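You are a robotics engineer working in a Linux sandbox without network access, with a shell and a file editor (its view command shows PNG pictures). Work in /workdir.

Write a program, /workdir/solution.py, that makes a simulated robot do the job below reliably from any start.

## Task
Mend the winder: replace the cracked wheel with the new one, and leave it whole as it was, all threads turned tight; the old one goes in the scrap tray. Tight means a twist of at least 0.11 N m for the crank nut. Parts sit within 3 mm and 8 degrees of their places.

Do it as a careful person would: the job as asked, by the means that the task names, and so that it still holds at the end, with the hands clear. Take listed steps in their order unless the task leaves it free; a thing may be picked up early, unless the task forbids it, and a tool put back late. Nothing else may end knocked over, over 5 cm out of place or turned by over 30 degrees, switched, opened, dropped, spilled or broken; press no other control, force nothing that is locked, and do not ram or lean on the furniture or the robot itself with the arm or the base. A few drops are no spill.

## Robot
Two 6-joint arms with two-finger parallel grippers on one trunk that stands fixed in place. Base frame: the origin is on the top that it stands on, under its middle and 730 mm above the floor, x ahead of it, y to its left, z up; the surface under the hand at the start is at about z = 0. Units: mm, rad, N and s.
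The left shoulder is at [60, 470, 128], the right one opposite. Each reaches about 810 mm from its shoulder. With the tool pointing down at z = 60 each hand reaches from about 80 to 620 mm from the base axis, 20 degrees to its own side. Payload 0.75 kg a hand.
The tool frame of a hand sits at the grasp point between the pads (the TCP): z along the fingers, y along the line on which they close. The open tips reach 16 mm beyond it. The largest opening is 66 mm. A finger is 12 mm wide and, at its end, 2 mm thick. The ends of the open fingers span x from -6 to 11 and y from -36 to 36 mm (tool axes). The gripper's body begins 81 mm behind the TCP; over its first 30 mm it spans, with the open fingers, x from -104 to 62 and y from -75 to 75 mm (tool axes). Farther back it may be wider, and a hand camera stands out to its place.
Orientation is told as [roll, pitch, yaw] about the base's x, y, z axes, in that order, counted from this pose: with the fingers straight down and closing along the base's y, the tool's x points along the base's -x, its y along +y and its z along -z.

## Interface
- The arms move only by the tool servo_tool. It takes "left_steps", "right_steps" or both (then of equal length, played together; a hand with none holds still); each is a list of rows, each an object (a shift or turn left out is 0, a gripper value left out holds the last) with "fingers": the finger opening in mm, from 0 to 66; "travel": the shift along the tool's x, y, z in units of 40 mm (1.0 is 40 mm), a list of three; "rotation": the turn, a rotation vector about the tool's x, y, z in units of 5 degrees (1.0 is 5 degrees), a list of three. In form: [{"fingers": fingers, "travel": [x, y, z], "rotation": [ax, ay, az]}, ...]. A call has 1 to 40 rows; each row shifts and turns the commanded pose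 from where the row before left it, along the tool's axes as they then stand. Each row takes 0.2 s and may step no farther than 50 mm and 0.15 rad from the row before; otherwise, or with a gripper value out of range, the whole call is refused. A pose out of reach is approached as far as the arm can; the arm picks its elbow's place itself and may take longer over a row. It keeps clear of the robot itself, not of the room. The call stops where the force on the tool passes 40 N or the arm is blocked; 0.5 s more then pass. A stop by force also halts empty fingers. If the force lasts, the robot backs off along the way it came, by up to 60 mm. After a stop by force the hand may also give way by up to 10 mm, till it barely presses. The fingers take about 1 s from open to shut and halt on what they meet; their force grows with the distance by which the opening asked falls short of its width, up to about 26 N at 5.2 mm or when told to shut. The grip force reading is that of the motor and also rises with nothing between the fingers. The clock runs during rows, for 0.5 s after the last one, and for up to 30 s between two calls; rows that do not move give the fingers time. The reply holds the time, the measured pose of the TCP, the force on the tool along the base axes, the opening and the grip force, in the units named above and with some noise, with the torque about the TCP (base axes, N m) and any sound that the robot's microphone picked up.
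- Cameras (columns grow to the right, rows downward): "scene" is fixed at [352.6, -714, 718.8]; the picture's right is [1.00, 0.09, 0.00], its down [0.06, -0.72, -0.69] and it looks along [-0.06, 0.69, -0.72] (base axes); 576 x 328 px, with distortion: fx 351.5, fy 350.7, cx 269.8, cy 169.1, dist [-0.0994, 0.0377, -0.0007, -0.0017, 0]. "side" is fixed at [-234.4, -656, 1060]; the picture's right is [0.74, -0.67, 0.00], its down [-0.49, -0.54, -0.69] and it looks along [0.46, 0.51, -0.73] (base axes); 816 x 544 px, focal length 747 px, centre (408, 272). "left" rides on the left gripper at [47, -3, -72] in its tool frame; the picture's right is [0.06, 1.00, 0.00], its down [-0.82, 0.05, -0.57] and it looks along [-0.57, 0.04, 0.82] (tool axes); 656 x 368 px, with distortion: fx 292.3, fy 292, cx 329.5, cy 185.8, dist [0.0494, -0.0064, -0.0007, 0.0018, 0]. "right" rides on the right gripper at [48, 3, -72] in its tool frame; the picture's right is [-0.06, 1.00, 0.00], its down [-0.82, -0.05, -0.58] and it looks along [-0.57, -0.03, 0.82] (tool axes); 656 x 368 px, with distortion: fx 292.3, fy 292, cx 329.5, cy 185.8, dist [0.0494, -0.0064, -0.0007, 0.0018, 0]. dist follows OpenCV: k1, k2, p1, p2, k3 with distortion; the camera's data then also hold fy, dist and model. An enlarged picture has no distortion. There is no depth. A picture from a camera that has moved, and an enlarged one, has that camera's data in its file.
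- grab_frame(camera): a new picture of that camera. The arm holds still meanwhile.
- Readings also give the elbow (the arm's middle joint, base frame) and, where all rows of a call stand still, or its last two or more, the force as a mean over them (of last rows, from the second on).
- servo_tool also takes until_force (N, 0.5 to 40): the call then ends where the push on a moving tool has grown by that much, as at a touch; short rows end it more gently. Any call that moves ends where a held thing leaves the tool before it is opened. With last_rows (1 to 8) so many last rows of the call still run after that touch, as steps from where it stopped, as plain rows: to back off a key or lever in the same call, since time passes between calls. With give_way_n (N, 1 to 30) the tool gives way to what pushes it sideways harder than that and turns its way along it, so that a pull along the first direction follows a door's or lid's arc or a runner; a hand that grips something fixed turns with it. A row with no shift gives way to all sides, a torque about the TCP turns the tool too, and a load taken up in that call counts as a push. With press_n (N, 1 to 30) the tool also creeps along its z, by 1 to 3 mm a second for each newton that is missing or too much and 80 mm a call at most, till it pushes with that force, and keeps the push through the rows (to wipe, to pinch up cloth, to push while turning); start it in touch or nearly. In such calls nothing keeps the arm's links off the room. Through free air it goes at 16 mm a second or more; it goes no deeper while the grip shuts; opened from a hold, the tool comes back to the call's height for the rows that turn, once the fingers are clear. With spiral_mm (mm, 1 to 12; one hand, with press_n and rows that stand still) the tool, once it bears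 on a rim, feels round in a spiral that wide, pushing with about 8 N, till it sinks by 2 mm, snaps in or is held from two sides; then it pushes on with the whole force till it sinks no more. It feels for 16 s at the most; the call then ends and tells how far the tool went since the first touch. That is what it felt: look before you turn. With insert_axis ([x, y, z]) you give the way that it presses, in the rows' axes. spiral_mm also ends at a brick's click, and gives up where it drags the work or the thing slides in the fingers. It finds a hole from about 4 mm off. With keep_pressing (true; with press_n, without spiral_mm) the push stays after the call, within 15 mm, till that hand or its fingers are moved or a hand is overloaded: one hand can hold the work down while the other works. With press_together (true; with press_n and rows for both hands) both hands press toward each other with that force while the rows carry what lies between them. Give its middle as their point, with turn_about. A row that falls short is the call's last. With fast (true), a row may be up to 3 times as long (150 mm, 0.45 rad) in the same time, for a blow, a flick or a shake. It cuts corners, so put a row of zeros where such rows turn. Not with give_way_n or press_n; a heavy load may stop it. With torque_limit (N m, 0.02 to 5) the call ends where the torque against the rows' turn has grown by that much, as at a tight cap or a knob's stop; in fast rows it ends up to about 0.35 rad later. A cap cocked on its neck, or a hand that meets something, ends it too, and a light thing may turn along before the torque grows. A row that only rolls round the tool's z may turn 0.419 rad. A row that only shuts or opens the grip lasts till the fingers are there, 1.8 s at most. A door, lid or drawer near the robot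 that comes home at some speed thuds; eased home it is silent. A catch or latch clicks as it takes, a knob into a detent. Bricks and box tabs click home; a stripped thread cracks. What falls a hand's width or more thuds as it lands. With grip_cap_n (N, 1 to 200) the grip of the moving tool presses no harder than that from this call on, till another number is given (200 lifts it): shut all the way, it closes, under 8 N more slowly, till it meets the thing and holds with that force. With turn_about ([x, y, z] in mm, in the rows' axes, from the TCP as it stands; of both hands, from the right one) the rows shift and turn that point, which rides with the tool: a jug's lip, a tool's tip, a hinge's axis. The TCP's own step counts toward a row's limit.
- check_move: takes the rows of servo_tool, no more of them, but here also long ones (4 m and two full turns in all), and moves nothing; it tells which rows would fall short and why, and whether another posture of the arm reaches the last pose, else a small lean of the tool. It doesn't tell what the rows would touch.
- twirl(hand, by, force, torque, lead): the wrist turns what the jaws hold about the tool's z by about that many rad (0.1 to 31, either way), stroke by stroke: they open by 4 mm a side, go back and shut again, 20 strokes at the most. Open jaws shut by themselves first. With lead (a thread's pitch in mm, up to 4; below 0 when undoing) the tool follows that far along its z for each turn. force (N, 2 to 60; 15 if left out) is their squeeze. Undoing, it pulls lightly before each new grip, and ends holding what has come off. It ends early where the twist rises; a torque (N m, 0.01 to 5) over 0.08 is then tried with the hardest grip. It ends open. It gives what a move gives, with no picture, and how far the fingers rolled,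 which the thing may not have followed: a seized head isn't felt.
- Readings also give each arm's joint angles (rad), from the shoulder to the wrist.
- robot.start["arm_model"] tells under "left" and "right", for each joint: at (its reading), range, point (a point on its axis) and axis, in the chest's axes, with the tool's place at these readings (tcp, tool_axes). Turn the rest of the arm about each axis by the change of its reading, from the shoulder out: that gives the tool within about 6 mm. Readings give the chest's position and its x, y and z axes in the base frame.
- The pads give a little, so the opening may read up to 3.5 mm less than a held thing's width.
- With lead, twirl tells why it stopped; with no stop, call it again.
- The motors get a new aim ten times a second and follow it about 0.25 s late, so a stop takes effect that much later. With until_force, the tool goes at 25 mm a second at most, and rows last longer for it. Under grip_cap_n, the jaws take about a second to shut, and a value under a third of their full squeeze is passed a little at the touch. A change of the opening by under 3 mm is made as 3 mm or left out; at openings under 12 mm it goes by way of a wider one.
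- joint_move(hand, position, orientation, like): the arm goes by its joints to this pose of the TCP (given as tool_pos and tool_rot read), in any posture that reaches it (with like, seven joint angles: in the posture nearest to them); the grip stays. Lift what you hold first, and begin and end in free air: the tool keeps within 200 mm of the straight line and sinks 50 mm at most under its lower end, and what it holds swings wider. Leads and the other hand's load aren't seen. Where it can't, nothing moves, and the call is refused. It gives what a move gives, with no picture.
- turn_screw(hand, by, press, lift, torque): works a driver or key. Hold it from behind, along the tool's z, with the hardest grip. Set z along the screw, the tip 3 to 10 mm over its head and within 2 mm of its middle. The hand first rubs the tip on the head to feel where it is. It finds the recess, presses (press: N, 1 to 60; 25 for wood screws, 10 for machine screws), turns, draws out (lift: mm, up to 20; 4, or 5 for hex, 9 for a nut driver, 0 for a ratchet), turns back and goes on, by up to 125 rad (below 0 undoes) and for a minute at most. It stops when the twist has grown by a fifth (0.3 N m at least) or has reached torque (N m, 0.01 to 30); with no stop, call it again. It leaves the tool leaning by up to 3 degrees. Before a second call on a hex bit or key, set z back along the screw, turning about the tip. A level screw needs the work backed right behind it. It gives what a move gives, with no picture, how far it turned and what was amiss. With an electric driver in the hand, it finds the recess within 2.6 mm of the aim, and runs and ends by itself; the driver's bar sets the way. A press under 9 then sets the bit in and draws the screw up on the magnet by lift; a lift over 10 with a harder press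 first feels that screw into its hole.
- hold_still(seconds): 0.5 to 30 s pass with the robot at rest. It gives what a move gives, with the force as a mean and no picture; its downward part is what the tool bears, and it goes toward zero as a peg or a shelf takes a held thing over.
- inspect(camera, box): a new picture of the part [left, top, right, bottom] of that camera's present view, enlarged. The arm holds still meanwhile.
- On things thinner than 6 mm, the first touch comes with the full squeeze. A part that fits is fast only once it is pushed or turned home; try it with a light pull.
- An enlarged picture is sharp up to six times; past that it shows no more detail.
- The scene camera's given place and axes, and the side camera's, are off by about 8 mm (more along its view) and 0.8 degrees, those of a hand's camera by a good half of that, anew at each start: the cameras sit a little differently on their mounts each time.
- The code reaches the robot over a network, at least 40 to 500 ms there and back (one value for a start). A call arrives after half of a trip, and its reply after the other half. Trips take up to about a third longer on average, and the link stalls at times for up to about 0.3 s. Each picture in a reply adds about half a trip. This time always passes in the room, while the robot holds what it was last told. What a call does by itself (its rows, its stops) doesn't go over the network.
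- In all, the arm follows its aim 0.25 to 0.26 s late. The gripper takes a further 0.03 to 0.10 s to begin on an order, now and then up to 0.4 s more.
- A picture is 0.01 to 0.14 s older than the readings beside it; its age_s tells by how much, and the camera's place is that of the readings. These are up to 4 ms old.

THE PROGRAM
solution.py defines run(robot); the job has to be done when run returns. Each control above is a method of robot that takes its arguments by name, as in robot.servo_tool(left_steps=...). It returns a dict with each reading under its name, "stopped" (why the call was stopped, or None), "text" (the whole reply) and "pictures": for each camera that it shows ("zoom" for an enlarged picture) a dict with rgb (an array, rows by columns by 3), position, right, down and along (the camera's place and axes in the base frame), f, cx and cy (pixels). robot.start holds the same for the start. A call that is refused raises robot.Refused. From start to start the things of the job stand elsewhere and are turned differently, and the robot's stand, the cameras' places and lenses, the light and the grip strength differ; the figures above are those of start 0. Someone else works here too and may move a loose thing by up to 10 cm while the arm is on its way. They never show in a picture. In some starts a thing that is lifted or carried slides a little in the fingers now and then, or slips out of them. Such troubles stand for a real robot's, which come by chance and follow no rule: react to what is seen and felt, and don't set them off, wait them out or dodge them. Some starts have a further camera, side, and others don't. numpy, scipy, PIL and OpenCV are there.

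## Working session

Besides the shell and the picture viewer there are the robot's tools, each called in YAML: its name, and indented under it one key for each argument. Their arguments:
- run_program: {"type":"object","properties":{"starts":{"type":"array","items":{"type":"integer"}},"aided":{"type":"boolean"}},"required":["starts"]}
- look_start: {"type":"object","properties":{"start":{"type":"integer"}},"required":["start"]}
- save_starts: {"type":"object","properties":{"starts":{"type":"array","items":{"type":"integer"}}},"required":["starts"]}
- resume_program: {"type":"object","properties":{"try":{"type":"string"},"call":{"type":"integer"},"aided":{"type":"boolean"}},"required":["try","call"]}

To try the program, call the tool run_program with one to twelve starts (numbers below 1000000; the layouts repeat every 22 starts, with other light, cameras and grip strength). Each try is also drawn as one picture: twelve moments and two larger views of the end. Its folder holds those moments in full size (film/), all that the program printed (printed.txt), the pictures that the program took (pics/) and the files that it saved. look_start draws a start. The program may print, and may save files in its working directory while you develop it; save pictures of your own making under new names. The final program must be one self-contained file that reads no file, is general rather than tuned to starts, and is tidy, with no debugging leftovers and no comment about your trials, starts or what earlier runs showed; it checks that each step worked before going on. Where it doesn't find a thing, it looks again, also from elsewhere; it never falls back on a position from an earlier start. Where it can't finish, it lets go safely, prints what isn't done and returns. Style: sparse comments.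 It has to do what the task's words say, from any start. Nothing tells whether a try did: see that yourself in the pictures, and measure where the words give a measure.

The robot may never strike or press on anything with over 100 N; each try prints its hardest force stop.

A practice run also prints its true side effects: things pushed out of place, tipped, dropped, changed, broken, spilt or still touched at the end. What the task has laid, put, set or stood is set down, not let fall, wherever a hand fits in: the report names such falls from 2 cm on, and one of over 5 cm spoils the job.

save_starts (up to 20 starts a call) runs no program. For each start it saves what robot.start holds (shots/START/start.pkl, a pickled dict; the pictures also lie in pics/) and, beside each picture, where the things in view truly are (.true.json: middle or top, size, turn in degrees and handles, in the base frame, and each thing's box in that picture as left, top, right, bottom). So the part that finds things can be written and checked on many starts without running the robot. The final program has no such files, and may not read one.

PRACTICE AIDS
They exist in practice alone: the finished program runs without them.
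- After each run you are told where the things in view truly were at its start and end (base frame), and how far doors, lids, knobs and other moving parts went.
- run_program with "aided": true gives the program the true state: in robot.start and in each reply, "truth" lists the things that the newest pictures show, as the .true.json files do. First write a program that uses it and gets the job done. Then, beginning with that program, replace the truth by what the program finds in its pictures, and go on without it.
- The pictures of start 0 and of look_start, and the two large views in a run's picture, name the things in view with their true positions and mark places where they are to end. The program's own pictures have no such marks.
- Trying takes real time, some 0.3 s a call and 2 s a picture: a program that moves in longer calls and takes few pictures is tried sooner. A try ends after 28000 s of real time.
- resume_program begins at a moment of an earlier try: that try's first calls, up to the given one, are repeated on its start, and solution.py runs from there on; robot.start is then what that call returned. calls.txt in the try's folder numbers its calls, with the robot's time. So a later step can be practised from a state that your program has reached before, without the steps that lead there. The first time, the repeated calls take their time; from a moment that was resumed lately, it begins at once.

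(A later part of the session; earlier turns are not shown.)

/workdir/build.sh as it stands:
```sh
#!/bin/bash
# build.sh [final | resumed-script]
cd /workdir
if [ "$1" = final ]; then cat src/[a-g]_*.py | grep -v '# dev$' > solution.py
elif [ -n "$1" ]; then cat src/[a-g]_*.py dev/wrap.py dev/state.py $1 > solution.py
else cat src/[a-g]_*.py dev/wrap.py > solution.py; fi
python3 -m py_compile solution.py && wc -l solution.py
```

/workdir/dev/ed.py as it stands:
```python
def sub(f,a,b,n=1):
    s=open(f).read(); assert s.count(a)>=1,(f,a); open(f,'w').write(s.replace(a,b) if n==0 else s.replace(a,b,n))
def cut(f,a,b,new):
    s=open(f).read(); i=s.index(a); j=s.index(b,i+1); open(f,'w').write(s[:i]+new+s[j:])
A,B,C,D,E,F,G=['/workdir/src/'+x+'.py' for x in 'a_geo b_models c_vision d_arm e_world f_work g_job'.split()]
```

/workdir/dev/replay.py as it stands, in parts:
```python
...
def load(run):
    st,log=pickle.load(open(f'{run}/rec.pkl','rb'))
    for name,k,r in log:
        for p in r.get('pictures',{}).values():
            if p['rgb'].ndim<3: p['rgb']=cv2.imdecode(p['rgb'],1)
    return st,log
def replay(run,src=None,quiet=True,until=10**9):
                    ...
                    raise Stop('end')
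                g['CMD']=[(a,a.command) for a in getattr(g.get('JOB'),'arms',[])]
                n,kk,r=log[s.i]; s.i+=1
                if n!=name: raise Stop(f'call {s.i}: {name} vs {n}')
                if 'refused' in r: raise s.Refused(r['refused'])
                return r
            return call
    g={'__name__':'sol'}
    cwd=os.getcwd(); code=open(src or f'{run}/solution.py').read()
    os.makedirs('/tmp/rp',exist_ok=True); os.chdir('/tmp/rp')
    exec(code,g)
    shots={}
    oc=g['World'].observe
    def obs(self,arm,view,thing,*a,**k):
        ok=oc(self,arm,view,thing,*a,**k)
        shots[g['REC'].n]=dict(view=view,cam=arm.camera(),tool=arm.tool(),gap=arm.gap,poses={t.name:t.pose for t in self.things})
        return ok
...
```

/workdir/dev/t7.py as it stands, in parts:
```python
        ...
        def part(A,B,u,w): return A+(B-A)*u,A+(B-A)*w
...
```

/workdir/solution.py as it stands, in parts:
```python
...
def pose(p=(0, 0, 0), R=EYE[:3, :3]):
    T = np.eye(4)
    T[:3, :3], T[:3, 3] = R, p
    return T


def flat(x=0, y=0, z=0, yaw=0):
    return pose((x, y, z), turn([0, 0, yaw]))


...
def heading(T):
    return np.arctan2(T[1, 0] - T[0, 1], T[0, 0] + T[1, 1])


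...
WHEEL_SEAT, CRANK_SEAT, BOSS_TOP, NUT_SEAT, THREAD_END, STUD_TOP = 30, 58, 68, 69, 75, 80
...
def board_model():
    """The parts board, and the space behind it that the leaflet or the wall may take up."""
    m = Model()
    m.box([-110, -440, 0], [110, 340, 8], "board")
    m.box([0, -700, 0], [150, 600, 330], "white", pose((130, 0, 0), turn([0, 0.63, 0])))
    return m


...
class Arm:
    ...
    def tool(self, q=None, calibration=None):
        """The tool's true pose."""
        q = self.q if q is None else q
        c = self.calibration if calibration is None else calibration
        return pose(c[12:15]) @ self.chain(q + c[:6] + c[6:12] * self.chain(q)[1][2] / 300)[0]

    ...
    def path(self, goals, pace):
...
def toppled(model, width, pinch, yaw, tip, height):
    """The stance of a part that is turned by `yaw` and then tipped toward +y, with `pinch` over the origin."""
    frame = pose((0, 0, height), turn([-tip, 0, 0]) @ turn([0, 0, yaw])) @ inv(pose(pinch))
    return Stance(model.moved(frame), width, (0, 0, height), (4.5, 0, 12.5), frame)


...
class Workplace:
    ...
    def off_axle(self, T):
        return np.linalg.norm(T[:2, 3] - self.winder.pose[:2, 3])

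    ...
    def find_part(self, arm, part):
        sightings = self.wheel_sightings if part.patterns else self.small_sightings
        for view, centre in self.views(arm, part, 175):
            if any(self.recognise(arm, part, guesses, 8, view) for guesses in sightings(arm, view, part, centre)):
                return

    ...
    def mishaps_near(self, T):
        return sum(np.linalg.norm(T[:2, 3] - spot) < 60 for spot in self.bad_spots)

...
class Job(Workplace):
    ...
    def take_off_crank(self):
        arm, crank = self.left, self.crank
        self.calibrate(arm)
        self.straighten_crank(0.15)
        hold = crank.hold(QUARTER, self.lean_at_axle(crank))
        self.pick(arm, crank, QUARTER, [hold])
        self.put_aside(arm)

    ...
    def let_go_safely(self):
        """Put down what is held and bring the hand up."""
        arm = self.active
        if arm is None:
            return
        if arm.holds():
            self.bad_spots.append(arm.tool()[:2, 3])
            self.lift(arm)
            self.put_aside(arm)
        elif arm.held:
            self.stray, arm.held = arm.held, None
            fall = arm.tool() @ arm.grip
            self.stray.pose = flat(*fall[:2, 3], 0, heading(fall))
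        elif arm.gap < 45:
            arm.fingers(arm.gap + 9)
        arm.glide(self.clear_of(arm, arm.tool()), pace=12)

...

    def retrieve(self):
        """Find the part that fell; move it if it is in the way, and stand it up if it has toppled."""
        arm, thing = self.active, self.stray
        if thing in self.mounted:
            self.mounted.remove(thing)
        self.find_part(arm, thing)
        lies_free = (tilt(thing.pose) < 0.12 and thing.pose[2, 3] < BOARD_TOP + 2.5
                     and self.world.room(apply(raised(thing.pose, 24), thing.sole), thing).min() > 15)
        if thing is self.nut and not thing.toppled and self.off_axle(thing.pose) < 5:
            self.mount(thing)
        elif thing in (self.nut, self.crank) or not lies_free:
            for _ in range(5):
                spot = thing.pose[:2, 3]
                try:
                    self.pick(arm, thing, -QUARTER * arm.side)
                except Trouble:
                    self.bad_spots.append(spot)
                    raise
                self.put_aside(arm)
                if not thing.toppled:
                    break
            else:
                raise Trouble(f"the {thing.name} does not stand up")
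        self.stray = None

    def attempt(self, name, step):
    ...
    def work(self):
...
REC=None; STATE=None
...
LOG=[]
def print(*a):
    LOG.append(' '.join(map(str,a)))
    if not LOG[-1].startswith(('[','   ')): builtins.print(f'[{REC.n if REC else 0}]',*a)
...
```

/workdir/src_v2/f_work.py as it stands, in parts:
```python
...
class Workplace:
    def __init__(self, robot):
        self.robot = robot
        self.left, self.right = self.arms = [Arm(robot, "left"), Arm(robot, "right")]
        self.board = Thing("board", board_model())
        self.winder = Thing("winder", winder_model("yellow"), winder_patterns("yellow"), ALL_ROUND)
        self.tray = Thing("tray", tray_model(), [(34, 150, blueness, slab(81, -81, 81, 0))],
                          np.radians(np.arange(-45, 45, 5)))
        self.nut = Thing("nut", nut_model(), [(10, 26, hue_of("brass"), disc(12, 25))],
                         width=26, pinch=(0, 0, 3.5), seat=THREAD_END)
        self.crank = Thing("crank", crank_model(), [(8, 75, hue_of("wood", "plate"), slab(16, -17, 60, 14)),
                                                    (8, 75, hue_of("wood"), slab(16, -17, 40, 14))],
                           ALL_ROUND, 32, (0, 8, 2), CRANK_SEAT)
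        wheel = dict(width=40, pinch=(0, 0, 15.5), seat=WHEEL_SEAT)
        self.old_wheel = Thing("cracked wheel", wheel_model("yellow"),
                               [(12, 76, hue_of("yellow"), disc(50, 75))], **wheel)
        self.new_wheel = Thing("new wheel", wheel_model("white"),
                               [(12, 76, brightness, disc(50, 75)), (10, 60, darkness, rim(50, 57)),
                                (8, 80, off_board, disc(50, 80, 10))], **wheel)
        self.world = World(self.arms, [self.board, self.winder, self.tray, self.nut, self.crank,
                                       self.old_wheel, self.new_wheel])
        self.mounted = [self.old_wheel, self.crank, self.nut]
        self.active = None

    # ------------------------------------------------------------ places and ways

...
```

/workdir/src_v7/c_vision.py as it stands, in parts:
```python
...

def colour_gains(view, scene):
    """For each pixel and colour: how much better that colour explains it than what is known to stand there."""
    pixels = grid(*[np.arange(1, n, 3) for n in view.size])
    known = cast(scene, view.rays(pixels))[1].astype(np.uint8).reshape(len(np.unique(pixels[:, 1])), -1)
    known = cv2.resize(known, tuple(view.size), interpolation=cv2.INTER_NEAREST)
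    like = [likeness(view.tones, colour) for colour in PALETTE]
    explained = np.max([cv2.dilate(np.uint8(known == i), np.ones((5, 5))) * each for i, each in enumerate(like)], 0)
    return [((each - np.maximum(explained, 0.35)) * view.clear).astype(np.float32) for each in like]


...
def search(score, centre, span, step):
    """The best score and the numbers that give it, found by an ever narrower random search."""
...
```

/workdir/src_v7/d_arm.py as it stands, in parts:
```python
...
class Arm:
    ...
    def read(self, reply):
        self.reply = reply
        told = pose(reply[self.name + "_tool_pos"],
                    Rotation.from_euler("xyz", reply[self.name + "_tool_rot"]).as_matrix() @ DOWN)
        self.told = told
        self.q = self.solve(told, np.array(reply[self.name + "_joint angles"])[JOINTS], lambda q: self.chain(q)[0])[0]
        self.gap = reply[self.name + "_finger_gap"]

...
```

View /tmp/s.png

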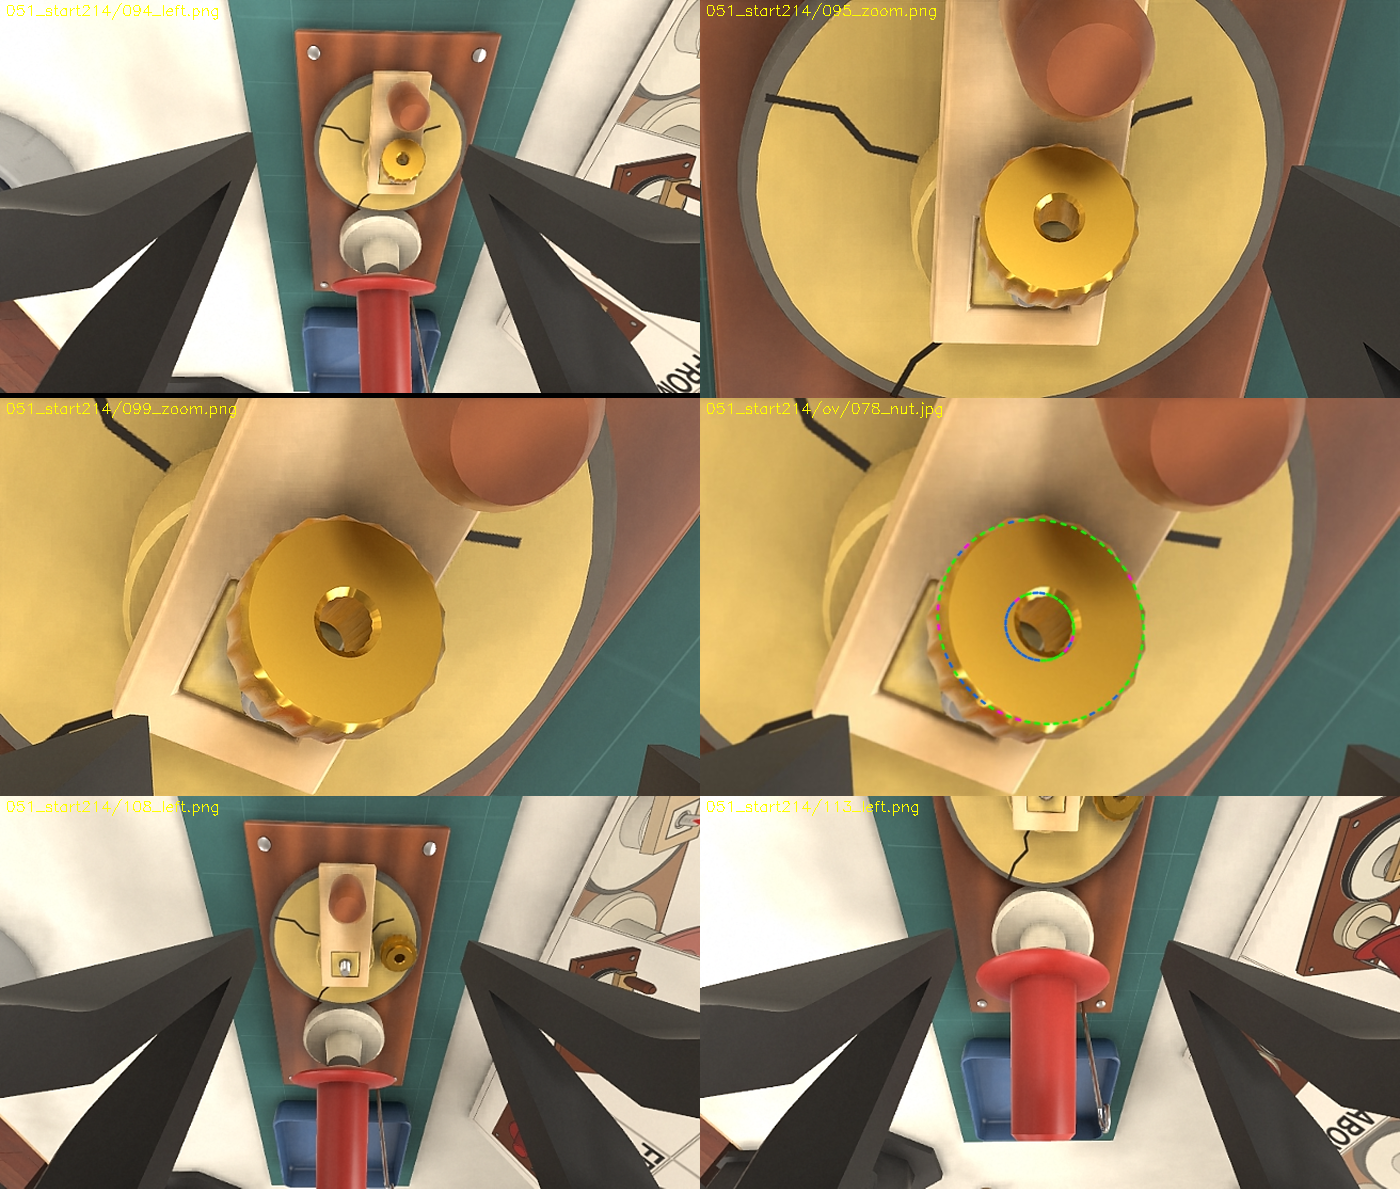

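```bash
cd /workdir && cat > /tmp/e.py <<'EOF'
exec(open('/workdir/dev/ed.py').read())
sub(C,'''    explained = np.max([cv2.dilate(np.uint8(known == i), np.ones((5, 5))) * each for i, each in enumerate(like)], 0)
    return [((each - np.maximum(explained, 0.35)) * view.clear).astype(np.float32) for each in like]
''','''    depth, explained = np.linalg.norm(view.tones[..., :2], axis=-1), 0.35
    for i in np.unique(known):
        no_deeper = np.clip(2 - 5 * (depth - np.median(depth[known == i], 0)), 0, 1)
        explained = np.maximum(explained, cv2.dilate(np.uint8(known == i), np.ones((5, 5))) * like[i] * no_deeper)
    return [((each - explained) * view.clear).astype(np.float32) for each in like]
''')
EOF
python3 /tmp/e.py; grep -n "stray" src/*.py; cat dev/r3.py dev/mkstate.py
```

```text
src/f_work.py:43:        self.active = self.stray = None
src/f_work.py:292:            if thing.toppled and thing is not self.stray:
src/f_work.py:293:                self.stray = thing
src/g_job.py:19:                 ("get back the part that fell", self.retrieve, self.stray is None),
src/g_job.py:103:            self.stray = self.nut
src/g_job.py:218:            self.stray = self.nut
src/g_job.py:331:            self.stray = wheel
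src/g_job.py:364:            self.stray = wheel
src/g_job.py:385:            self.stray = crank
src/g_job.py:401:            self.stray, arm.held = arm.held, None
src/g_job.py:403:            self.stray.pose = flat(*fall[:2, 3], 0, heading(fall))
src/g_job.py:409:        if self.active in self.calibrated and not self.stray:
src/g_job.py:414:        arm, thing = self.active, self.stray
src/g_job.py:435:        self.stray = None
def resumed(job):
    job.board.model = board_model()
    job.work()
"""mkstate.py RUN N: state of the job just before call N+1 -> dev/state.py"""
import sys,zlib,base64,gc
sys.path.insert(0,'/workdir/dev')
from replay import *
run,N=sys.argv[1],int(sys.argv[2])
g,_=replay(run,until=N)
job=g['JOB']
items=job.arms+job.world.things
def plain(v):
    if any(v is x for x in items): return ('@',v.name)
    if isinstance(v,dict): return {plain(k):plain(x) for k,x in v.items()}
    if isinstance(v,(list,tuple)): return type(v)(plain(x) for x in v)
    if v is None or isinstance(v,(np.ndarray,np.generic,int,float,str,bool)): return v
    raise TypeError
def fields(o,skip=()):
    d={}
    for k,v in o.__dict__.items():
        if k in skip: continue
        try: d[k]=plain(v)
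        except TypeError: pass
    return d
st=dict(pickle.loads(zlib.decompress(base64.b64decode(g['STATE'])))['start'] if g.get('STATE') else load(run)[0])
st['pictures']={c:dict(p,rgb=np.zeros_like(p['rgb'])) for c,p in st['pictures'].items()}
for x in job.arms: x.reply={k:v for k,v in x.reply.items() if k!='pictures'}
S=dict(start=st,n=N,items={x.name:fields(x,('patterns','yaws')) for x in items},job=fields(job,('arms',)),cov=job.world.cov,slots={x.name:job.world.slot[x] for x in items})
open('/workdir/dev/state.py','w').write('STATE='+repr(base64.b64encode(zlib.compress(pickle.dumps(S))))+'\n')
print('state at',g['REC'].n,list(S['job']))
```

```bash
cd /workdir && cat > /tmp/e.py <<'EOF'
exec(open('/workdir/dev/ed.py').read())
sub(C,"np.median(depth[known == i], 0)","np.median(depth[known == i])")
sub(F,'''        self.active = self.stray = None
        self.bad_spots = []
''','''        self.active = None
        self.strays, self.bad_spots = [], []
''')
sub(F,'''            if thing.toppled and thing is not self.stray:
                self.stray = thing
''','''            if thing.toppled and thing not in self.strays:
                self.strays.append(thing)
''')
s=open(G).read()
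s=s.replace('self.retrieve, self.stray is None)','self.retrieve, not self.strays)')
for t in ('self.nut','wheel','crank'):
    s=s.replace(f'self.stray = {t}\n',f'self.strays.append({t})\n')
open(G,'w').write(s)
sub(G,'''            self.stray, arm.held = arm.held, None
            fall = arm.tool() @ arm.grip
            self.stray.pose = flat(*fall[:2, 3], 0, heading(fall))
''','''            fall = arm.tool() @ arm.grip
            self.strays.append(arm.held)
            arm.held.pose, arm.held = flat(*fall[:2, 3], 0, heading(fall)), None
''')
sub(G,"and not self.stray:","and not self.strays:")
sub(G,'''    def retrieve(self):
        """Find the part that fell; move it if it is in the way, and stand it up if it has toppled."""
        arm, thing = self.active, self.stray
        if thing in self.mounted:
            self.mounted.remove(thing)
        self.find_part(arm, thing)
''','''    def find_stray(self, thing):
        """The crank comes off first if it bars the way to the nut, or may be hiding it."""
        if thing is self.nut and self.crank in self.mounted:
            if self.attempt("find the nut", lambda: self.find_part(self.active, thing)):
                awkward = thing.pose[2, 3] < CRANK_SEAT or self.mishaps_near(thing.pose) > 1
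                if not (awkward and 5 < self.off_axle(thing.pose) < 60):
                    return
            self.take_off_crank()
        self.find_part(self.active, thing)

    def retrieve(self):
        """Find the part that fell; move it if it is in the way, and stand it up if it has toppled."""
        thing = self.strays[-1]
        if thing in self.mounted:
            self.mounted.remove(thing)
        self.find_stray(thing)
        arm = self.active
''')
sub(G,"        self.stray = None\n","        self.strays = [each for each in self.strays if each is not thing]\n")
EOF
python3 /tmp/e.py; grep -n "stray" src/*.py
cat > dev/r3.py <<'EOF'
def resumed(job):
    job.board.model = board_model()
    if getattr(job, 'stray', None): job.strays = [job.stray]
    job.work()
EOF
./build.sh; cat > dev/t61.py <<'EOF'
import sys; sys.path.insert(0,'dev')
from replay import *
run=sys.argv[1]; n0,n1=int(sys.argv[2]),int(sys.argv[3])
g,shots=replay(run,src='/workdir/solution.py',until=n1)
for l in g['LOG']:
    if l.startswith('[') and int(l[1:].split()[0].rstrip(']'))>=n0: print(l[:330])
EOF
python3 dev/t61.py runs/051_start227 65 72
```

```text
src/f_work.py:44:        self.strays, self.bad_spots = [], []
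src/f_work.py:292:            if thing.toppled and thing not in self.strays:
src/f_work.py:293:                self.strays.append(thing)
src/g_job.py:19:                 ("get back the part that fell", self.retrieve, not self.strays),
src/g_job.py:103:            self.strays.append(self.nut)
src/g_job.py:218:            self.strays.append(self.nut)
src/g_job.py:331:            self.strays.append(wheel)
src/g_job.py:364:            self.strays.append(wheel)
src/g_job.py:385:            self.strays.append(crank)
src/g_job.py:402:            self.strays.append(arm.held)
src/g_job.py:409:        if self.active in self.calibrated and not self.strays:
src/g_job.py:412:    def find_stray(self, thing):
src/g_job.py:424:        thing = self.strays[-1]
src/g_job.py:427:        self.find_stray(thing)
src/g_job.py:446:        self.strays = [each for each in self.strays if each is not thing]
2174 solution.py
replay: call 69: inspect vs servo_tool
[65 120s] ===== check on the winder
[65 120s] ===== get back the part that fell
[65 120s] ===== find the nut
[68 128s] sighting [(0.65, 0, '[292.   53.4  25. ] yaw -82.4 tip [0. 0.]'), (0.65, 0, '[292.   53.4  42. ] yaw -82.4 tip [0. 0.]'), (0.65, 0, '[292.   53.4  42.6] yaw -82.4 tip [1.7 0. ]'), (0.65, 0, '[297.5  52.2  50. ] yaw -87.3 tip [-44.6   9.9]'), (0.71, 1, '[288.3  58.6  25. ] yaw -167.7 tip [ 0. -0.]'), (0.71, 1, '[288.3  
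[68 128s] cpu 5
```

```bash
cd /workdir && cat > /tmp/e.py <<'EOF'
exec(open('/workdir/dev/ed.py').read())
sub(C,'''    for i in np.unique(known):
        no_deeper = np.clip(2 - 5 * (depth - np.median(depth[known == i])), 0, 1)
''','''    for i in np.unique(known[view.clear > 0]):
        no_deeper = np.clip(2 - 5 * (depth - np.percentile(depth[(known == i) & (view.clear > 0)], 65)), 0, 1)
''')
EOF
python3 /tmp/e.py; ./build.sh; grep -c "sighting" runs/04[4-9]*/log.txt runs/05*/log.txt | grep -v ":0"; nproc
cat > dev/t62.py <<'EOF'
"""old vs new colour_gains on the search pictures of a run"""
import sys,re; sys.path.insert(0,'dev')
from replay import *
run=sys.argv[1]
src=open(f'{run}/solution.py').read()
new=re.search(r'def colour_gains.*?\n\n\n',open('src/c_vision.py').read(),re.S).group(0).replace('def colour_gains','def colour_gains_new')
hook='''
colour_gains_old=colour_gains
OUT=[]
_ss=Workplace.small_sightings
def ss(self,arm,view,part,centre):
    global colour_gains
    res=[]
    for f in (colour_gains_old,colour_gains_new):
        colour_gains=f; k=len(LOG)
        list(_ss(self,arm,view,part,centre))
        res.append([ (max(float(x) for x in __import__('re').findall(r"\\((-?[\\d.]+), \\d,",l)), l.split("'")[1].split(']')[0]) for l in LOG[k:] if 'sighting' in l])
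    colour_gains=colour_gains_old
    OUT.append((REC.n,part.name,res))
    return _ss(self,arm,view,part,centre)
Workplace.small_sightings=ss
'''
p=f'/tmp/t62_{os.getpid()}.py'; open(p,'w').write(src+'\n'+new+hook)
g,_=replay(run,src=p,until=int(sys.argv[2]) if len(sys.argv)>2 else 10**9)
for n,name,res in g['OUT'][:12]: print(run[5:],n,name,'old',res[0],'| new',res[1])
EOF
```

```text
2174 solution.py
runs/044_start164/log.txt:3
runs/045_start174/log.txt:1
runs/046_start179/log.txt:3
runs/046_start182/log.txt:1
runs/047_start192/log.txt:2
runs/047_start197/log.txt:1
runs/048_start199/log.txt:11
runs/048_start235/log.txt:28
runs/049_start235/log.txt:2
runs/050_start207/log.txt:3
runs/050_start237/log.txt:1
runs/050_start259/log.txt:2
runs/050_start264/log.txt:2
runs/051_start214/log.txt:1
runs/051_start216/log.txt:1
runs/051_start218/log.txt:1
runs/051_start227/log.txt:6
2
```

```bash
cd /workdir && time (printf "%s\n" "runs/046_start179" "runs/046_start182" "runs/047_start192" "runs/047_start197" "runs/050_start207" "runs/050_start237" "runs/050_start259" "runs/050_start264" "runs/051_start214 107" "runs/051_start216" "runs/051_start218" "runs/051_start227 88" | OMP_NUM_THREADS=1 xargs -P2 -L1 python3 dev/t62.py 2>&1 | cut -c1-260)
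```

```text
046_start182 183 nut old [(0.61, '[185.7 147.5   0. ')] | new [(0.61, '[185.7 147.5   0. ')]
046_start179 195 crank old [(0.27, '[224.  295.1   0. '), (-0.21, '[291.4 128.2   0. ')] | new [(0.27, '[224.  295.1   0. '), (-0.21, '[291.4 128.2   0. ')]
046_start179 198 crank old [(0.7, '[223.8 301.8   0. '), (0.82, '[224.8 301.3   0. '), (-0.19, '[296.4 130.9   8. ')] | new [(0.7, '[223.8 301.8   0. '), (0.82, '[224.8 301.3   0. '), (-0.19, '[295.1 133.5   8. ')]
047_start192 186 nut old [(0.58, '[160.5 197.3   0. ')] | new [(0.58, '[160.5 197.3   0. ')]
047_start192 189 nut old [(0.61, '[161.3 198.    0. ')] | new [(0.61, '[161.3 198.    0. ')]
047_start197 60 nut old [(0.69, '[276.6 111.9   8. ')] | new [(0.69, '[276.6 111.9   8. ')]
050_start207 83 crank old [(0.55, '[295.8 192.1   8. '), (0.65, '[296.7 191.6   8. ')] | new [(0.55, '[295.8 192.1   8. '), (0.65, '[296.7 191.6   8. ')]
050_start207 87 crank old [(0.7, '[279.6 171.3   8. '), (0.68, '[279.3 171.    8. ')] | new [(0.7, '[279.6 171.3   8. '), (0.68, '[279.3 171.    8. ')]
050_start237 220 nut old [(0.65, '[132.1 206.4   0. ')] | new [(0.65, '[132.1 206.4   0. ')]
050_start264 183 crank old [(0.59, '[171.7 127.6   0. ')] | new [(0.59, '[171.7 127.6   0. ')]
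050_start264 212 crank old [(0.6, '[198.7 149.6   0. ')] | new [(0.6, '[198.7 149.6   0. ')]
050_start259 93 crank old [(0.63, '[194.    0.6   8. '), (0.55, '[215.   20.6   8. '), (0.45, '[213.9  19.3   8. ')] | new [(0.63, '[194.    0.6   8. '), (0.55, '[215.   20.6   8. '), (0.45, '[213.9  19.3   8. ')]
051_start216 88 crank old [(0.47, '[222.   30.9   8. '), (0.61, '[222.1  31.4   8. ')] | new [(0.47, '[222.   30.9   8. '), (0.61, '[222.1  31.4   8. ')]
051_start214 74 nut old [(0.46, '[326.4  61.3  42. '), (0.64, '[326.4  61.1  42. ')] | new [(0.72, '[326.8  62.3  42. '), (1.02, '[326.8  62.9  42. ')]
051_start214 86 nut old [] | new [(0.68, '[358.3  51.7  25. '), (0.89, '[358.2  52.5  25. ')]
051_start214 88 nut old [] | new [(0.67, '[360.5  50.8  25. '), (0.84, '[360.1  51.9  25. '), (0.5, '[359.9  50.3  25. ')]
051_start214 90 nut old [] | new [(0.34, '[357.7  48.9  25. ')]
051_start214 92 nut old [] | new [(0.16, '[361.4  50.7  25. '), (0.23, '[361.7  50.7  25. ')]
051_start214 94 nut old [] | new [(0.66, '[359.4  50.   25. '), (0.85, '[359.2  50.8  25. ')]
051_start214 96 nut old [] | new [(-0.0, '[362.8 101.5  25. ')]
051_start214 98 nut old [] | new [(0.66, '[358.9  49.9  25. ')]
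051_start214 100 nut old [] | new []
051_start214 102 nut old [] | new [(0.66, '[360.7  50.4  25. '), (0.84, '[360.2  51.2  25. ')]
051_start214 104 nut old [] | new []
051_start214 106 nut old [] | new []
051_start218 72 nut old [(0.67, '[175.7 133.1   0. ')] | new [(0.67, '[175.7 133.1   0. ')]
051_start227 68 nut old [] | new [(0.7, '[292.1  53.   25. ')]
051_start227 70 nut old [] | new [(0.65, '[290.9  52.   25. '), (0.75, '[290.8  52.1  25. ')]
051_start227 72 nut old [] | new [(0.68, '[292.4  53.8  25. ')]
051_start227 74 nut old [] | new []
051_start227 76 nut old [] | new [(0.63, '[290.1  54.7  25. ')]
051_start227 78 nut old [(0.06, '[292.5  52.7  25. ')] | new [(0.72, '[290.1  52.2  25. ')]
051_start227 80 nut old [] | new [(0.43, '[285.3  53.9  25. ')]
051_start227 82 nut old [] | new [(0.66, '[291.2  52.5  25. '), (0.75, '[291.1  53.1  25. ')]
051_start227 84 nut old [] | new [(0.37, '[287.2  57.3  25. '), (0.26, '[286.   52.5  25. '), (0.45, '[287.2  56.8  25. ')]
051_start227 86 nut old [] | new []
051_start227 88 nut old [] | new []
real	3m15.856s
user	6m1.923s
sys	0m8.785s
```

```bash
cd /workdir && python3 dev/mkstate.py runs/051_start227 65 && ./build.sh dev/r3.py
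```

```text
state at 65 ['left', 'right', 'board', 'winder', 'tray', 'nut', 'crank', 'old_wheel', 'new_wheel', 'mounted', 'active', 'stray', 'bad_spots', 'nut_arm', 'calibrated', 'scrapped', 'tight', 'straight']
2179 solution.py
```

resume_program:
  try: "051_start227"
  call: 65

```text
start 227: the program ran to its end; ended at 643 s after 258 calls; force stops 0; side effects: none; picture: runs/052_start227/film.png
truly, at the start (base frame, mm): new wheel middle [268.0, 235.0, 27.0], turned 80.0 degrees; crank middle [322.0, 62.0, 84.0], turned 90.0 degrees; crank nut middle [322.0, 40.0, 76.0], turned -90.0 degrees; cracked wheel middle [322.0, 40.0, 49.0], turned -90.0 degrees; scrap tray top [322.0, -260.0, 12.0], turned -90.0 degrees; winder base middle [322.0, -10.0, 87.0], turned -90.0 degrees; parts board middle [322.0, -10.0, 4.0], turned -90.0 degrees; scrap tray middle [322.0, -260.0, 23.0], turned -90.0 degrees; winder leaflet middle [579.0, 42.0, 133.0], turned -93.0 degrees
truly, at the end (base frame, mm): new wheel middle [322.0, 40.0, 49.0], turned -174.0 degrees; crank middle [83.0, 82.0, 26.0], turned 52.0 degrees; crank nut middle [261.0, 410.0, 7.0], turned 63.0 degrees; cracked wheel middle [326.0, -257.0, 31.0], turned -80.0 degrees; scrap tray top [322.0, -260.0, 12.0], turned -90.0 degrees; scrap tray middle [322.0, -260.0, 23.0], turned -90.0 degrees; thread reel middle [227.0, -590.0, 21.0], turned -90.0 degrees; winder base middle [322.0, -10.0, 87.0], turned -90.0 degrees; parts board middle [322.0, -10.0, 4.0], turned -90.0 degrees
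[99] Could not get back the part that fell at this go: the nut slipped out of the fingers.
[124] Could not get back the part that fell at this go: the left hand meets something.
[258] Could not fit the crank at this go: the crank slipped out of the fingers.
[271] Could not get back the part that fell at this go: the left arm was stopped: out of reach.
[281] Could not get back the part that fell at this go: the left arm was stopped: out of reach.
[291] Could not get back the part that fell at this go: the left arm was stopped: out of reach.
[301] Could not get back the part that fell at this go: the left arm was stopped: out of reach.
[311] Could not get back the part that fell at this go: the left arm was stopped: out of reach.
[319] Could not get back the part that fell at this go: the left arm was stopped: out of reach.
[323] Not done: get back the part that fell; fit the crank; start the nut on its thread; tighten the nut; set the crank as it stood.
```

```bash
cd /workdir && grep -v "guess\|settled\|see \|^\[[0-9]* [0-9]*s\]     \(winder\|grip\)" runs/052_start227/log.txt | cut -c1-260 | sed -n 1,110p
```

```text
[65 0s] ===== get back the part that fell
[65 0s] ===== find the nut
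[68 128s] sighting [(0.63, 0, '[290.1  52.7  25. ] yaw 136.6 tip [0. 0.]'), (0.63, 0, '[290.1  52.7  42. ] yaw 136.6 tip [0. 0.]'), (0.63, 0, '[290.1  52.7  42.4] yaw 136.6 tip [-0.2  0.2]'), (0.63, 0, '[295.1  50.6  50.1] yaw 128.3 tip [-41.9  17.4]'), (0.69,
[69 128s]     nut [292.2  52.5  42.5] yaw -42.8 tip [-4.1  1. ] | tool [241.9 122.5 177.2] yaw -90.0 tip [-0.4  0.4]
[69 128s] roughness [20.  3.] [-0.43  0.26  0.87]
[73 140s]     crank [318.4  35.2  57.6] yaw 1.7 tip [-0.2  0.2] | tool [298.6  34.8 176.7] yaw -0.6 tip [ 0.3 -0.4]
[76 146s]     crank [318.1  34.7  58.1] yaw 1.0 tip [-0.7  2.4] | tool [317.9  44.2 123.3] yaw 91.8 tip [ 0.1 -0.1]
[78 149s] pick [-0.19 -0.16  0.18  0.   -0.   -0.  ]
[84 163s] set down [140.3 149.7   0.1] yaw -44.3 tip [0.  0.2] -1.5 0.1 7.7
[89 173s] sighting [(0.68, 0, '[292.9  55.   25. ] yaw 105.1 tip [0. 0.]'), (0.68, 0, '[292.9  55.   42. ] yaw 105.1 tip [0. 0.]'), (0.68, 0, '[292.9  55.   43.9] yaw 105.1 tip [ -6.3 -10.5]'), (0.68, 0, '[296.5  50.6  49.9] yaw 93.0 tip [-36.5  26.1]'), (0.74
[90 173s]     nut [291.9  54.1  43.9] yaw 105.1 tip [-0.3  0.6] | tool [292.6  87.1 171.4] yaw -89.9 tip [ 0.3 -0.5]
[90 173s] roughness [2. 2.] [ 0.36 -0.11  0.93]
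[93 186s]     nut [290.6  54.9  49.2] yaw -74.9 tip [-2.6  1.6] | tool [292.8  55.2 111.1] yaw -29.4 tip [ 0.2 -0.1]
[93 186s] roughness [4. 5.] [-0.21  0.2  -0.96]
[96 192s] pick [-0.03  0.23  0.94 -0.    0.   -0.  ]
   [99] servo_tool > stopped in row 9 (left hand): the held thing left the tool; the commanded pose is now the measured one stopped in row 9 (left hand): the held thing left the tool; the commanded pose is now the measured one
Could not get back the part that fell at this go: the nut slipped out of the fingers.
[99 201s] ===== let go
[101 202s] ===== check on the winder
[101 202s] ===== get back the part that fell
[104 207s] sighting [(0.54, 0, '[230.2 172.4   8. ] yaw -145.3 tip [ 0. -0.]'), (0.54, 0, '[230.2 172.4   0. ] yaw -145.3 tip [ 0. -0.]'), (0.54, 0, '[230.2 172.4   8.5] yaw -145.3 tip [-1.2  0.9]'), (0.54, 0, '[233.2 171.9  12.2] yaw -146.5 tip [-26.5   5. ]'
[105 207s]     nut [230.7 175.3  13. ] yaw -54.8 tip [-8.4 -1. ] | tool [227.4 195.3 176.9] yaw -90.1 tip [-0.3  0.2]
[105 207s] roughness [42. 33.] [-0.17  0.29  0.94]
[111 228s] sighting [(0.54, 0, '[228.7 173.4   8. ] yaw 125.6 tip [0. 0.]'), (0.54, 0, '[228.7 173.4   0. ] yaw 125.6 tip [0. 0.]'), (0.54, 0, '[228.7 173.4   9.6] yaw 125.6 tip [ -0.8 -10.4]'), (0.54, 0, '[231.8 171.6  11.5] yaw 124.4 tip [-26.6   4.5]'), (0.
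[112 228s]     nut [231.2 174.3  12.3] yaw 124.5 tip [-7.9  0.8] | tool [230.9 209.6 178.2] yaw -90.0 tip [-0.1  0.4]
[112 228s] roughness [51. 30.] [ 0.19 -0.3   0.93]
[118 248s] sighting [(0.54, 0, '[228.9 171.1   8. ] yaw 144.8 tip [0. 0.]'), (0.54, 0, '[228.9 171.1   0. ] yaw 144.8 tip [0. 0.]'), (0.54, 0, '[228.9 171.1   8.5] yaw 144.8 tip [ 0.5 -1.4]'), (0.54, 0, '[232.3 171.5  11.5] yaw 145.9 tip [-26.6  -4.8]'), (0.61
[119 248s]     nut [229.6 173.5  10.8] yaw -35.3 tip [-0.2 -2.4] | tool [230.9 208.  174. ] yaw -89.9 tip [0.1 0.1]
[119 248s] roughness [44. 35.] [-0.21 -0.32 -0.92]
[122 261s]     nut [230.5 172.    8.7] yaw -35.3 tip [-1.7 -1.8] | tool [226.  173.9  80.2] yaw -170.3 tip [0.1 0. ]
[122 261s] roughness [35. 17.] [ 0.22 -0.27 -0.94]
Could not get back the part that fell at this go: the left hand meets something.
[124 265s] ===== let go
[126 268s] ===== check on the winder
[126 268s] ===== get back the part that fell
[129 272s] sighting [(0.54, 0, '[229.8 172.9   8. ] yaw -129.0 tip [ 0. -0.]'), (0.54, 0, '[229.8 172.9   0. ] yaw -129.0 tip [ 0. -0.]'), (0.54, 0, '[229.8 172.9   8.4] yaw -129.0 tip [-0.4 -0.2]'), (0.54, 0, '[233.  173.3  12.2] yaw -128.3 tip [-26.8  -2.9]'
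[130 272s]     nut [228.8 173.9   9.8] yaw 145.3 tip [-0.2 -2. ] | tool [229.8 207.3 172.6] yaw -90.1 tip [ 0.2 -0.1]
[130 272s] roughness [41. 32.] [ 0.2   0.31 -0.93]
[133 284s]     nut [229.2 173.3  10.2] yaw 145.4 tip [ 1.7 -2.7] | tool [226.  168.7  77.5] yaw -109.8 tip [0.3 0. ]
[133 284s] roughness [43. 24.] [ 0.13  0.32 -0.94]
[137 290s] pick [-0.42 -0.37  0.42 -0.   -0.    0.  ]
[144 311s] set down [386.6 405.4   0.4] yaw 175.4 tip [0.  0.1] -1.5 0.4 1.8
[149 318s]     nut [387.2 404.9  -0.2] yaw 175.4 tip [-0.  0.] | tool [382.2 437.   58.1] yaw -79.5 tip [-8.2 43.9]
[149 318s] roughness [47. 60.] [ 0.22  0.87 -0.43]
[151 322s] pick [ 0.47  0.58 -0.52 -0.    0.    0.  ]
[156 339s] set down [285.  355.5  23. ] yaw -64.0 tip [0.2 0.1] 16.0 15.0 -0.1
[157 340s] set down [285.6 354.8  19.6] yaw -64.1 tip [ 0.2 -0.3] 12.5 11.6 1.2
[158 342s] set down [284.9 353.7  16.7] yaw -64.4 tip [0.2 0. ] 9.0 8.7 0.5
[159 343s] set down [284.1 354.7  13.3] yaw -64.4 tip [0.2 0. ] 5.5 5.3 0.7
[160 344s] set down [285.1 355.3   9.7] yaw -63.9 tip [ 0. -0.] 2.0 1.7 1.1
[161 345s] set down [285.8 354.3   7.7] yaw -64.1 tip [-0.2  0. ] -1.5 -0.3 6.8
[166 354s]     nut [286.7 354.1   7.7] yaw -64.6 tip [0. 0.] | tool [311.6 371.7  68.6] yaw -153.7 tip [40.4 19.2]
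[166 354s] roughness [44.  4.] [-0.04 -0.42  0.91]
[168 358s] pick [-0.66  0.02  0.48  0.01 -0.   -0.  ]
[173 381s] set down [259.1 405.   15.4] yaw 130.4 tip [ 0.3 -0. ] 16.0 15.4 1.0
[174 382s] set down [261.3 405.   11.1] yaw 130.4 tip [-0.2  0.1] 12.5 11.1 0.5
[175 383s] set down [261.  405.4   8.8] yaw 130.2 tip [-0.1  0. ] 9.0 8.8 1.2
[176 384s] set down [261.1 405.4   5.8] yaw 130.2 tip [-0.  0.] 5.5 5.8 0.6
[177 385s] set down [261.5 405.5   2.5] yaw 130.2 tip [-0.2  0. ] 2.0 2.5 0.7
[178 386s] set down [261.7 405.3   0.2] yaw 130.2 tip [-0.2  0. ] -1.5 0.2 8.1
[180 390s] ===== take the cracked wheel off
[183 398s] candidates [[1.59, 325.54, 52.49, -0.18], [1.47, 308.04, -45.01, 2.96], [1.39, 328.04, 74.99, -0.18]]
[187 407s] candidates [[0.8, 317.5, -262.5, 0.0], [0.7, 340.0, -262.5, -0.09], [0.68, 317.5, -285.0, 0.0]]
[190 414s]     cracked wheel [320.4  34.6  29.7] yaw -0.6 tip [-0.5 -0.4] | tool [298.9  33.8 108.2] yaw -0.8 tip [-24.7   0.3]
[195 421s] pick [ 0.2   0.16 -0.23  0.02  0.   -0.  ]
[197 426s] ===== put the cracked wheel in the tray
[203 437s] tray [   0.1   322.5  -265.     -0.09] [   0.1   322.5  -265.     -0.09] [ 317.5 -262.5    8. ] yaw 0.0 tip [0. 0.]
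[207 443s] set down [ 323.3 -263.1   12.8] yaw 0.5 tip [-0.5  0.1] -1.5 0.8 1.4
[210 446s]     cracked wheel [ 323.1 -262.2   11.7] yaw 0.4 tip [-0.2 -0.4] | tool [ 317.4 -264.9   99.8] yaw -0.2 tip [-26.2   0.5]
[210 446s] ===== fit the new wheel
[214 454s] candidates [[2.1, 265.0, 230.0, 0.0], [1.0, 287.5, 225.0, 0.0], [0.88, 265.0, 207.5, 0.0]]
[214 454s]     new wheel [264.5 232.2   8. ] yaw 0.0 tip [ 0. -0.] | tool [286.2 258.8 173.4] yaw -89.9 tip [ 0.6 -0.2]
[217 460s]     new wheel [264.9 232.    8. ] yaw 0.0 tip [ 0.1 -0.1] | tool [267.4 230.7  90.4] yaw -0.0 tip [-0.2  0.1]
[218 460s]     new wheel [264.8 231.9   8. ] yaw 0.0 tip [ 0.  -0.1] | tool [267.4 230.6  90.4] yaw 0.0 tip [-0.2  0.1]
[218 460s] boss -11.000000000000004 2.4873553865193276
[221 464s] pick [-0.23 -0.2   0.36 -0.   -0.   -0.01]
[234 482s] slip [ 0.1 -0.6 48.4] yaw -0.0 tip [ 0.1 -0.2] wanted 48.4 [1.8, -3.7, 0.1]
[235 484s] slip [-0.2  0.  42.2] yaw -0.1 tip [-0.  -0.1] wanted 43.4 [1.3, -3.3, 0.4]
[236 485s] slip [-0.5 -0.7 39. ] yaw -0.0 tip [-0.1  0.2] wanted 37.2 [0.1, -1.1, -0.9]
[237 487s] slip [-0.6 -0.1 30.8] yaw 0.0 tip [-0.1  0.3] wanted 30.0 [-0.1, -0.6, 0.3]
[238 489s] slip [-0.3 -0.1 22.7] yaw -0.0 tip [-0.1  0.3] wanted 21.8 [0.7, -1.3, 0.8]
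[239 491s] slip [-0.3 -0.1 15.1] yaw 0.0 tip [-0.1  0.3] wanted 13.7 [0.2, 0.0, 0.0]
[240 493s] slip [0.  0.1 6.6] yaw 0.1 tip [-0.1  0.3] wanted 6.1 [0.3, -1.8, -0.4]
[241 494s] slip [-0.1 -0.3  0.6] yaw 0.1 tip [-0.1  0.3] wanted -1.5 [-0.4, 1.2, 4.4]
[244 498s]     new wheel [318.9  34.7  30.4] yaw 0.2 tip [ 0.5 -0.5] | tool [318.2  37.9 109.6] yaw 90.4 tip [-0.1 -0.1]
[244 498s] ===== fit the crank
[247 499s] boss 6.000000000000002 2.451699464140998
[250 503s]     crank [140.9 150.2  -0.1] yaw -43.5 tip [-0.  0.] | tool [147.1 155.2  76.9] yaw 45.9 tip [-0.3  0.9]
[255 510s] pick [ 0.27 -0.73 -0.52  0.01  0.   -0.  ]
   [258] servo_tool > stopped in row 9 (left hand): the held thing left the tool; the commanded pose is now the measured one stopped in row 9 (left hand): the held thing left the tool; the commanded pose is now the measured one
Could not fit the crank at this go: the crank slipped out of the fingers.
[258 516s] ===== let go
[260 518s] ===== check on the winder
[260 518s] ===== get back the part that fell
[263 525s] sighting [(0.11, 0, '[93.8 97.3  0. ] yaw 150.0 tip [0. 0.]'), (0.15, 1, '[52.2 69.8  0. ] yaw 55.2 tip [0. 0.]'), (0.1, 2, '[64.  58.2  0. ] yaw -156.9 tip [ 0. -0.]'), (0.08, 3, '[94.7 98.4  0. ] yaw 163.3 tip [0. 0.]')]
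[266 530s] sighting [(0.4, 0, '[69.4 62.2  0. ] yaw -36.7 tip [0. 0.]'), (0.31, 1, '[27.4 78.1  0. ] yaw 51.2 tip [0. 0.]')]
[267 530s]     crank [66.8 59.2 -0.2] yaw -37.7 tip [-0.  0.] | tool [177.7 258.8 178.6] yaw -90.4 tip [-0.4  0.5]
[270 539s]     crank [66.3 59.5 -0.3] yaw -37.9 tip [-0.  0.] | tool [85.8 80.5 62.6] yaw 52.3 tip [15.  19.5]
   [271] servo_tool > None left hand out of reach, approached as far as the arm can: row 1 (row 1: the arm would meet the robot's body; short by 8.0 mm and 0.0 rad)
Could not get back the part that fell at this go: the left arm was stopped: out of reach.
[271 540s] ===== let go
[273 542s] ===== check on the winder
[273 542s] ===== get back the part that fell
[276 549s] sighting [(0.58, 0, '[66.8 60.3  0. ] yaw -38.6 tip [0. 0.]')]
[277 549s]     crank [66.4 60.3  0.1] yaw -37.7 tip [-0.  0.] | tool [163.   95.4 175. ] yaw -89.5 tip [-0.1  0.1]
[280 558s]     crank [66.1 59.7 -0.1] yaw -37.7 tip [-0.1 -0. ] | tool [85.8 84.5 64.8] yaw 52.2 tip [15.1 20. ]
   [281] servo_tool > None left hand out of reach, approached as far as the arm can: row 1 (row 1: the arm would meet the robot's body; short by 4.0 mm and 0.0 rad)
Could not get back the part that fell at this go: the left arm was stopped: out of reach.
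[281 559s] ===== let go
[283 561s] ===== check on the winder
```

View /workdir/runs/052_start227/film.png

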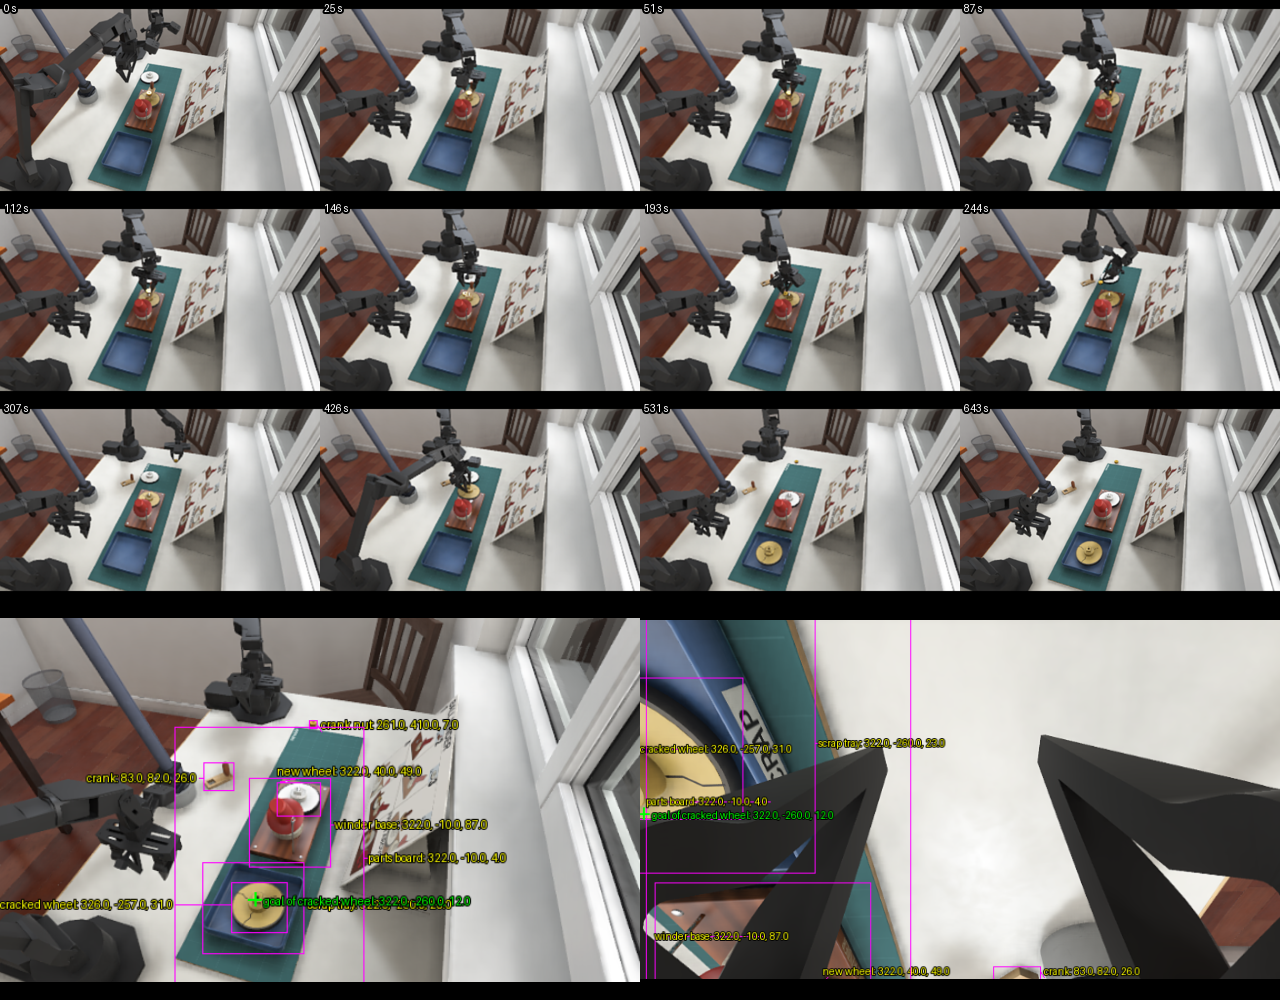

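```bash
cd /workdir && cat > /tmp/q.py <<'EOF'
import sys; sys.path.insert(0,'dev')
from replay import *
st,log=load('runs/052_start227')
n=65
for name,k,r in log:
    if 'refused' in r: continue
    n+=1
    if 254<=n<=263 or 97<=n<=100: print(n,name,len(k.get('left_steps',[])),r.get('left_tool_pos'),r.get('left_tool_rot'),r.get('left_finger_gap'),r.get('stopped'),[l for l in r['text'].split('\n') if 'sound' in l or 'hear' in l])
EOF
python3 /tmp/q.py; ls runs/052_start227/pics | grep png | tail -32 | tr '\n' ' '; grep -h "truly\|moved\|someone" runs/052_start227/printed.txt | head
```

```text
97 servo_tool 3 [295.5, 58.5, 69.2] [0.037, -0.019, -0.539] 23.8 None []
98 servo_tool 6 [296.0, 58.3, 85.6] [0.04, -0.016, -0.538] 23.5 None []
99 servo_tool 17 [232.5, 164.0, 115.6] [0.031, -0.019, -0.536] 0.0 stopped in row 9 (left hand): the held thing left the tool; the commanded pose is now the measured one []
100 joint_move 0 [232.7, 164.3, 115.7] [0.033, -0.019, -0.536] 0.0 None []
254 servo_tool 4 [152.4, 157.9, 19.2] [-0.023, -0.026, 0.778] 48.0 None []
255 servo_tool 2 [152.1, 158.5, 18.4] [-0.025, -0.024, 0.778] 48.0 None []
256 servo_tool 3 [152.2, 158.2, 18.4] [-0.026, -0.024, 0.778] 30.7 None []
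257 servo_tool 6 [152.8, 158.7, 38.3] [-0.026, -0.024, 0.782] 30.7 None []
258 servo_tool 18 [189.1, 141.1, 148.6] [-0.026, -0.032, 0.951] 0.0 stopped in row 9 (left hand): the held thing left the tool; the commanded pose is now the measured one []
259 joint_move 0 [189.2, 140.9, 148.7] [-0.026, -0.032, 0.951] 0.0 None []
260 servo_tool 2 [189.0, 141.4, 148.8] [-0.024, -0.033, 0.951] 0.0 None []
261 servo_tool 3 [188.9, 141.4, 149.1] [-0.024, -0.033, 0.951] 65.5 None []
262 servo_tool 25 [184.6, 167.4, 178.4] [0.042, 0.007, -1.583] 65.5 None []
263 grab_frame 0 None None None None []
242_right.png 244_right.png 246_zoom.png 251_right.png 256_left.png 259_left.png 260_zoom.png 267_left.png 269_zoom.png 287_left.png 289_left.png 290_zoom.png 294_zoom.png 307_left.png 308_zoom.png 310_left.png 311_zoom.png 315_zoom.png 321_left.png 322_zoom.png 325_zoom.png 332_left.png 333_zoom.png 336_zoom.png 342_left.png 343_zoom.png 347_zoom.png 353_left.png 354_zoom.png 357_zoom.png 364_left.png 365_zoom.png 
```

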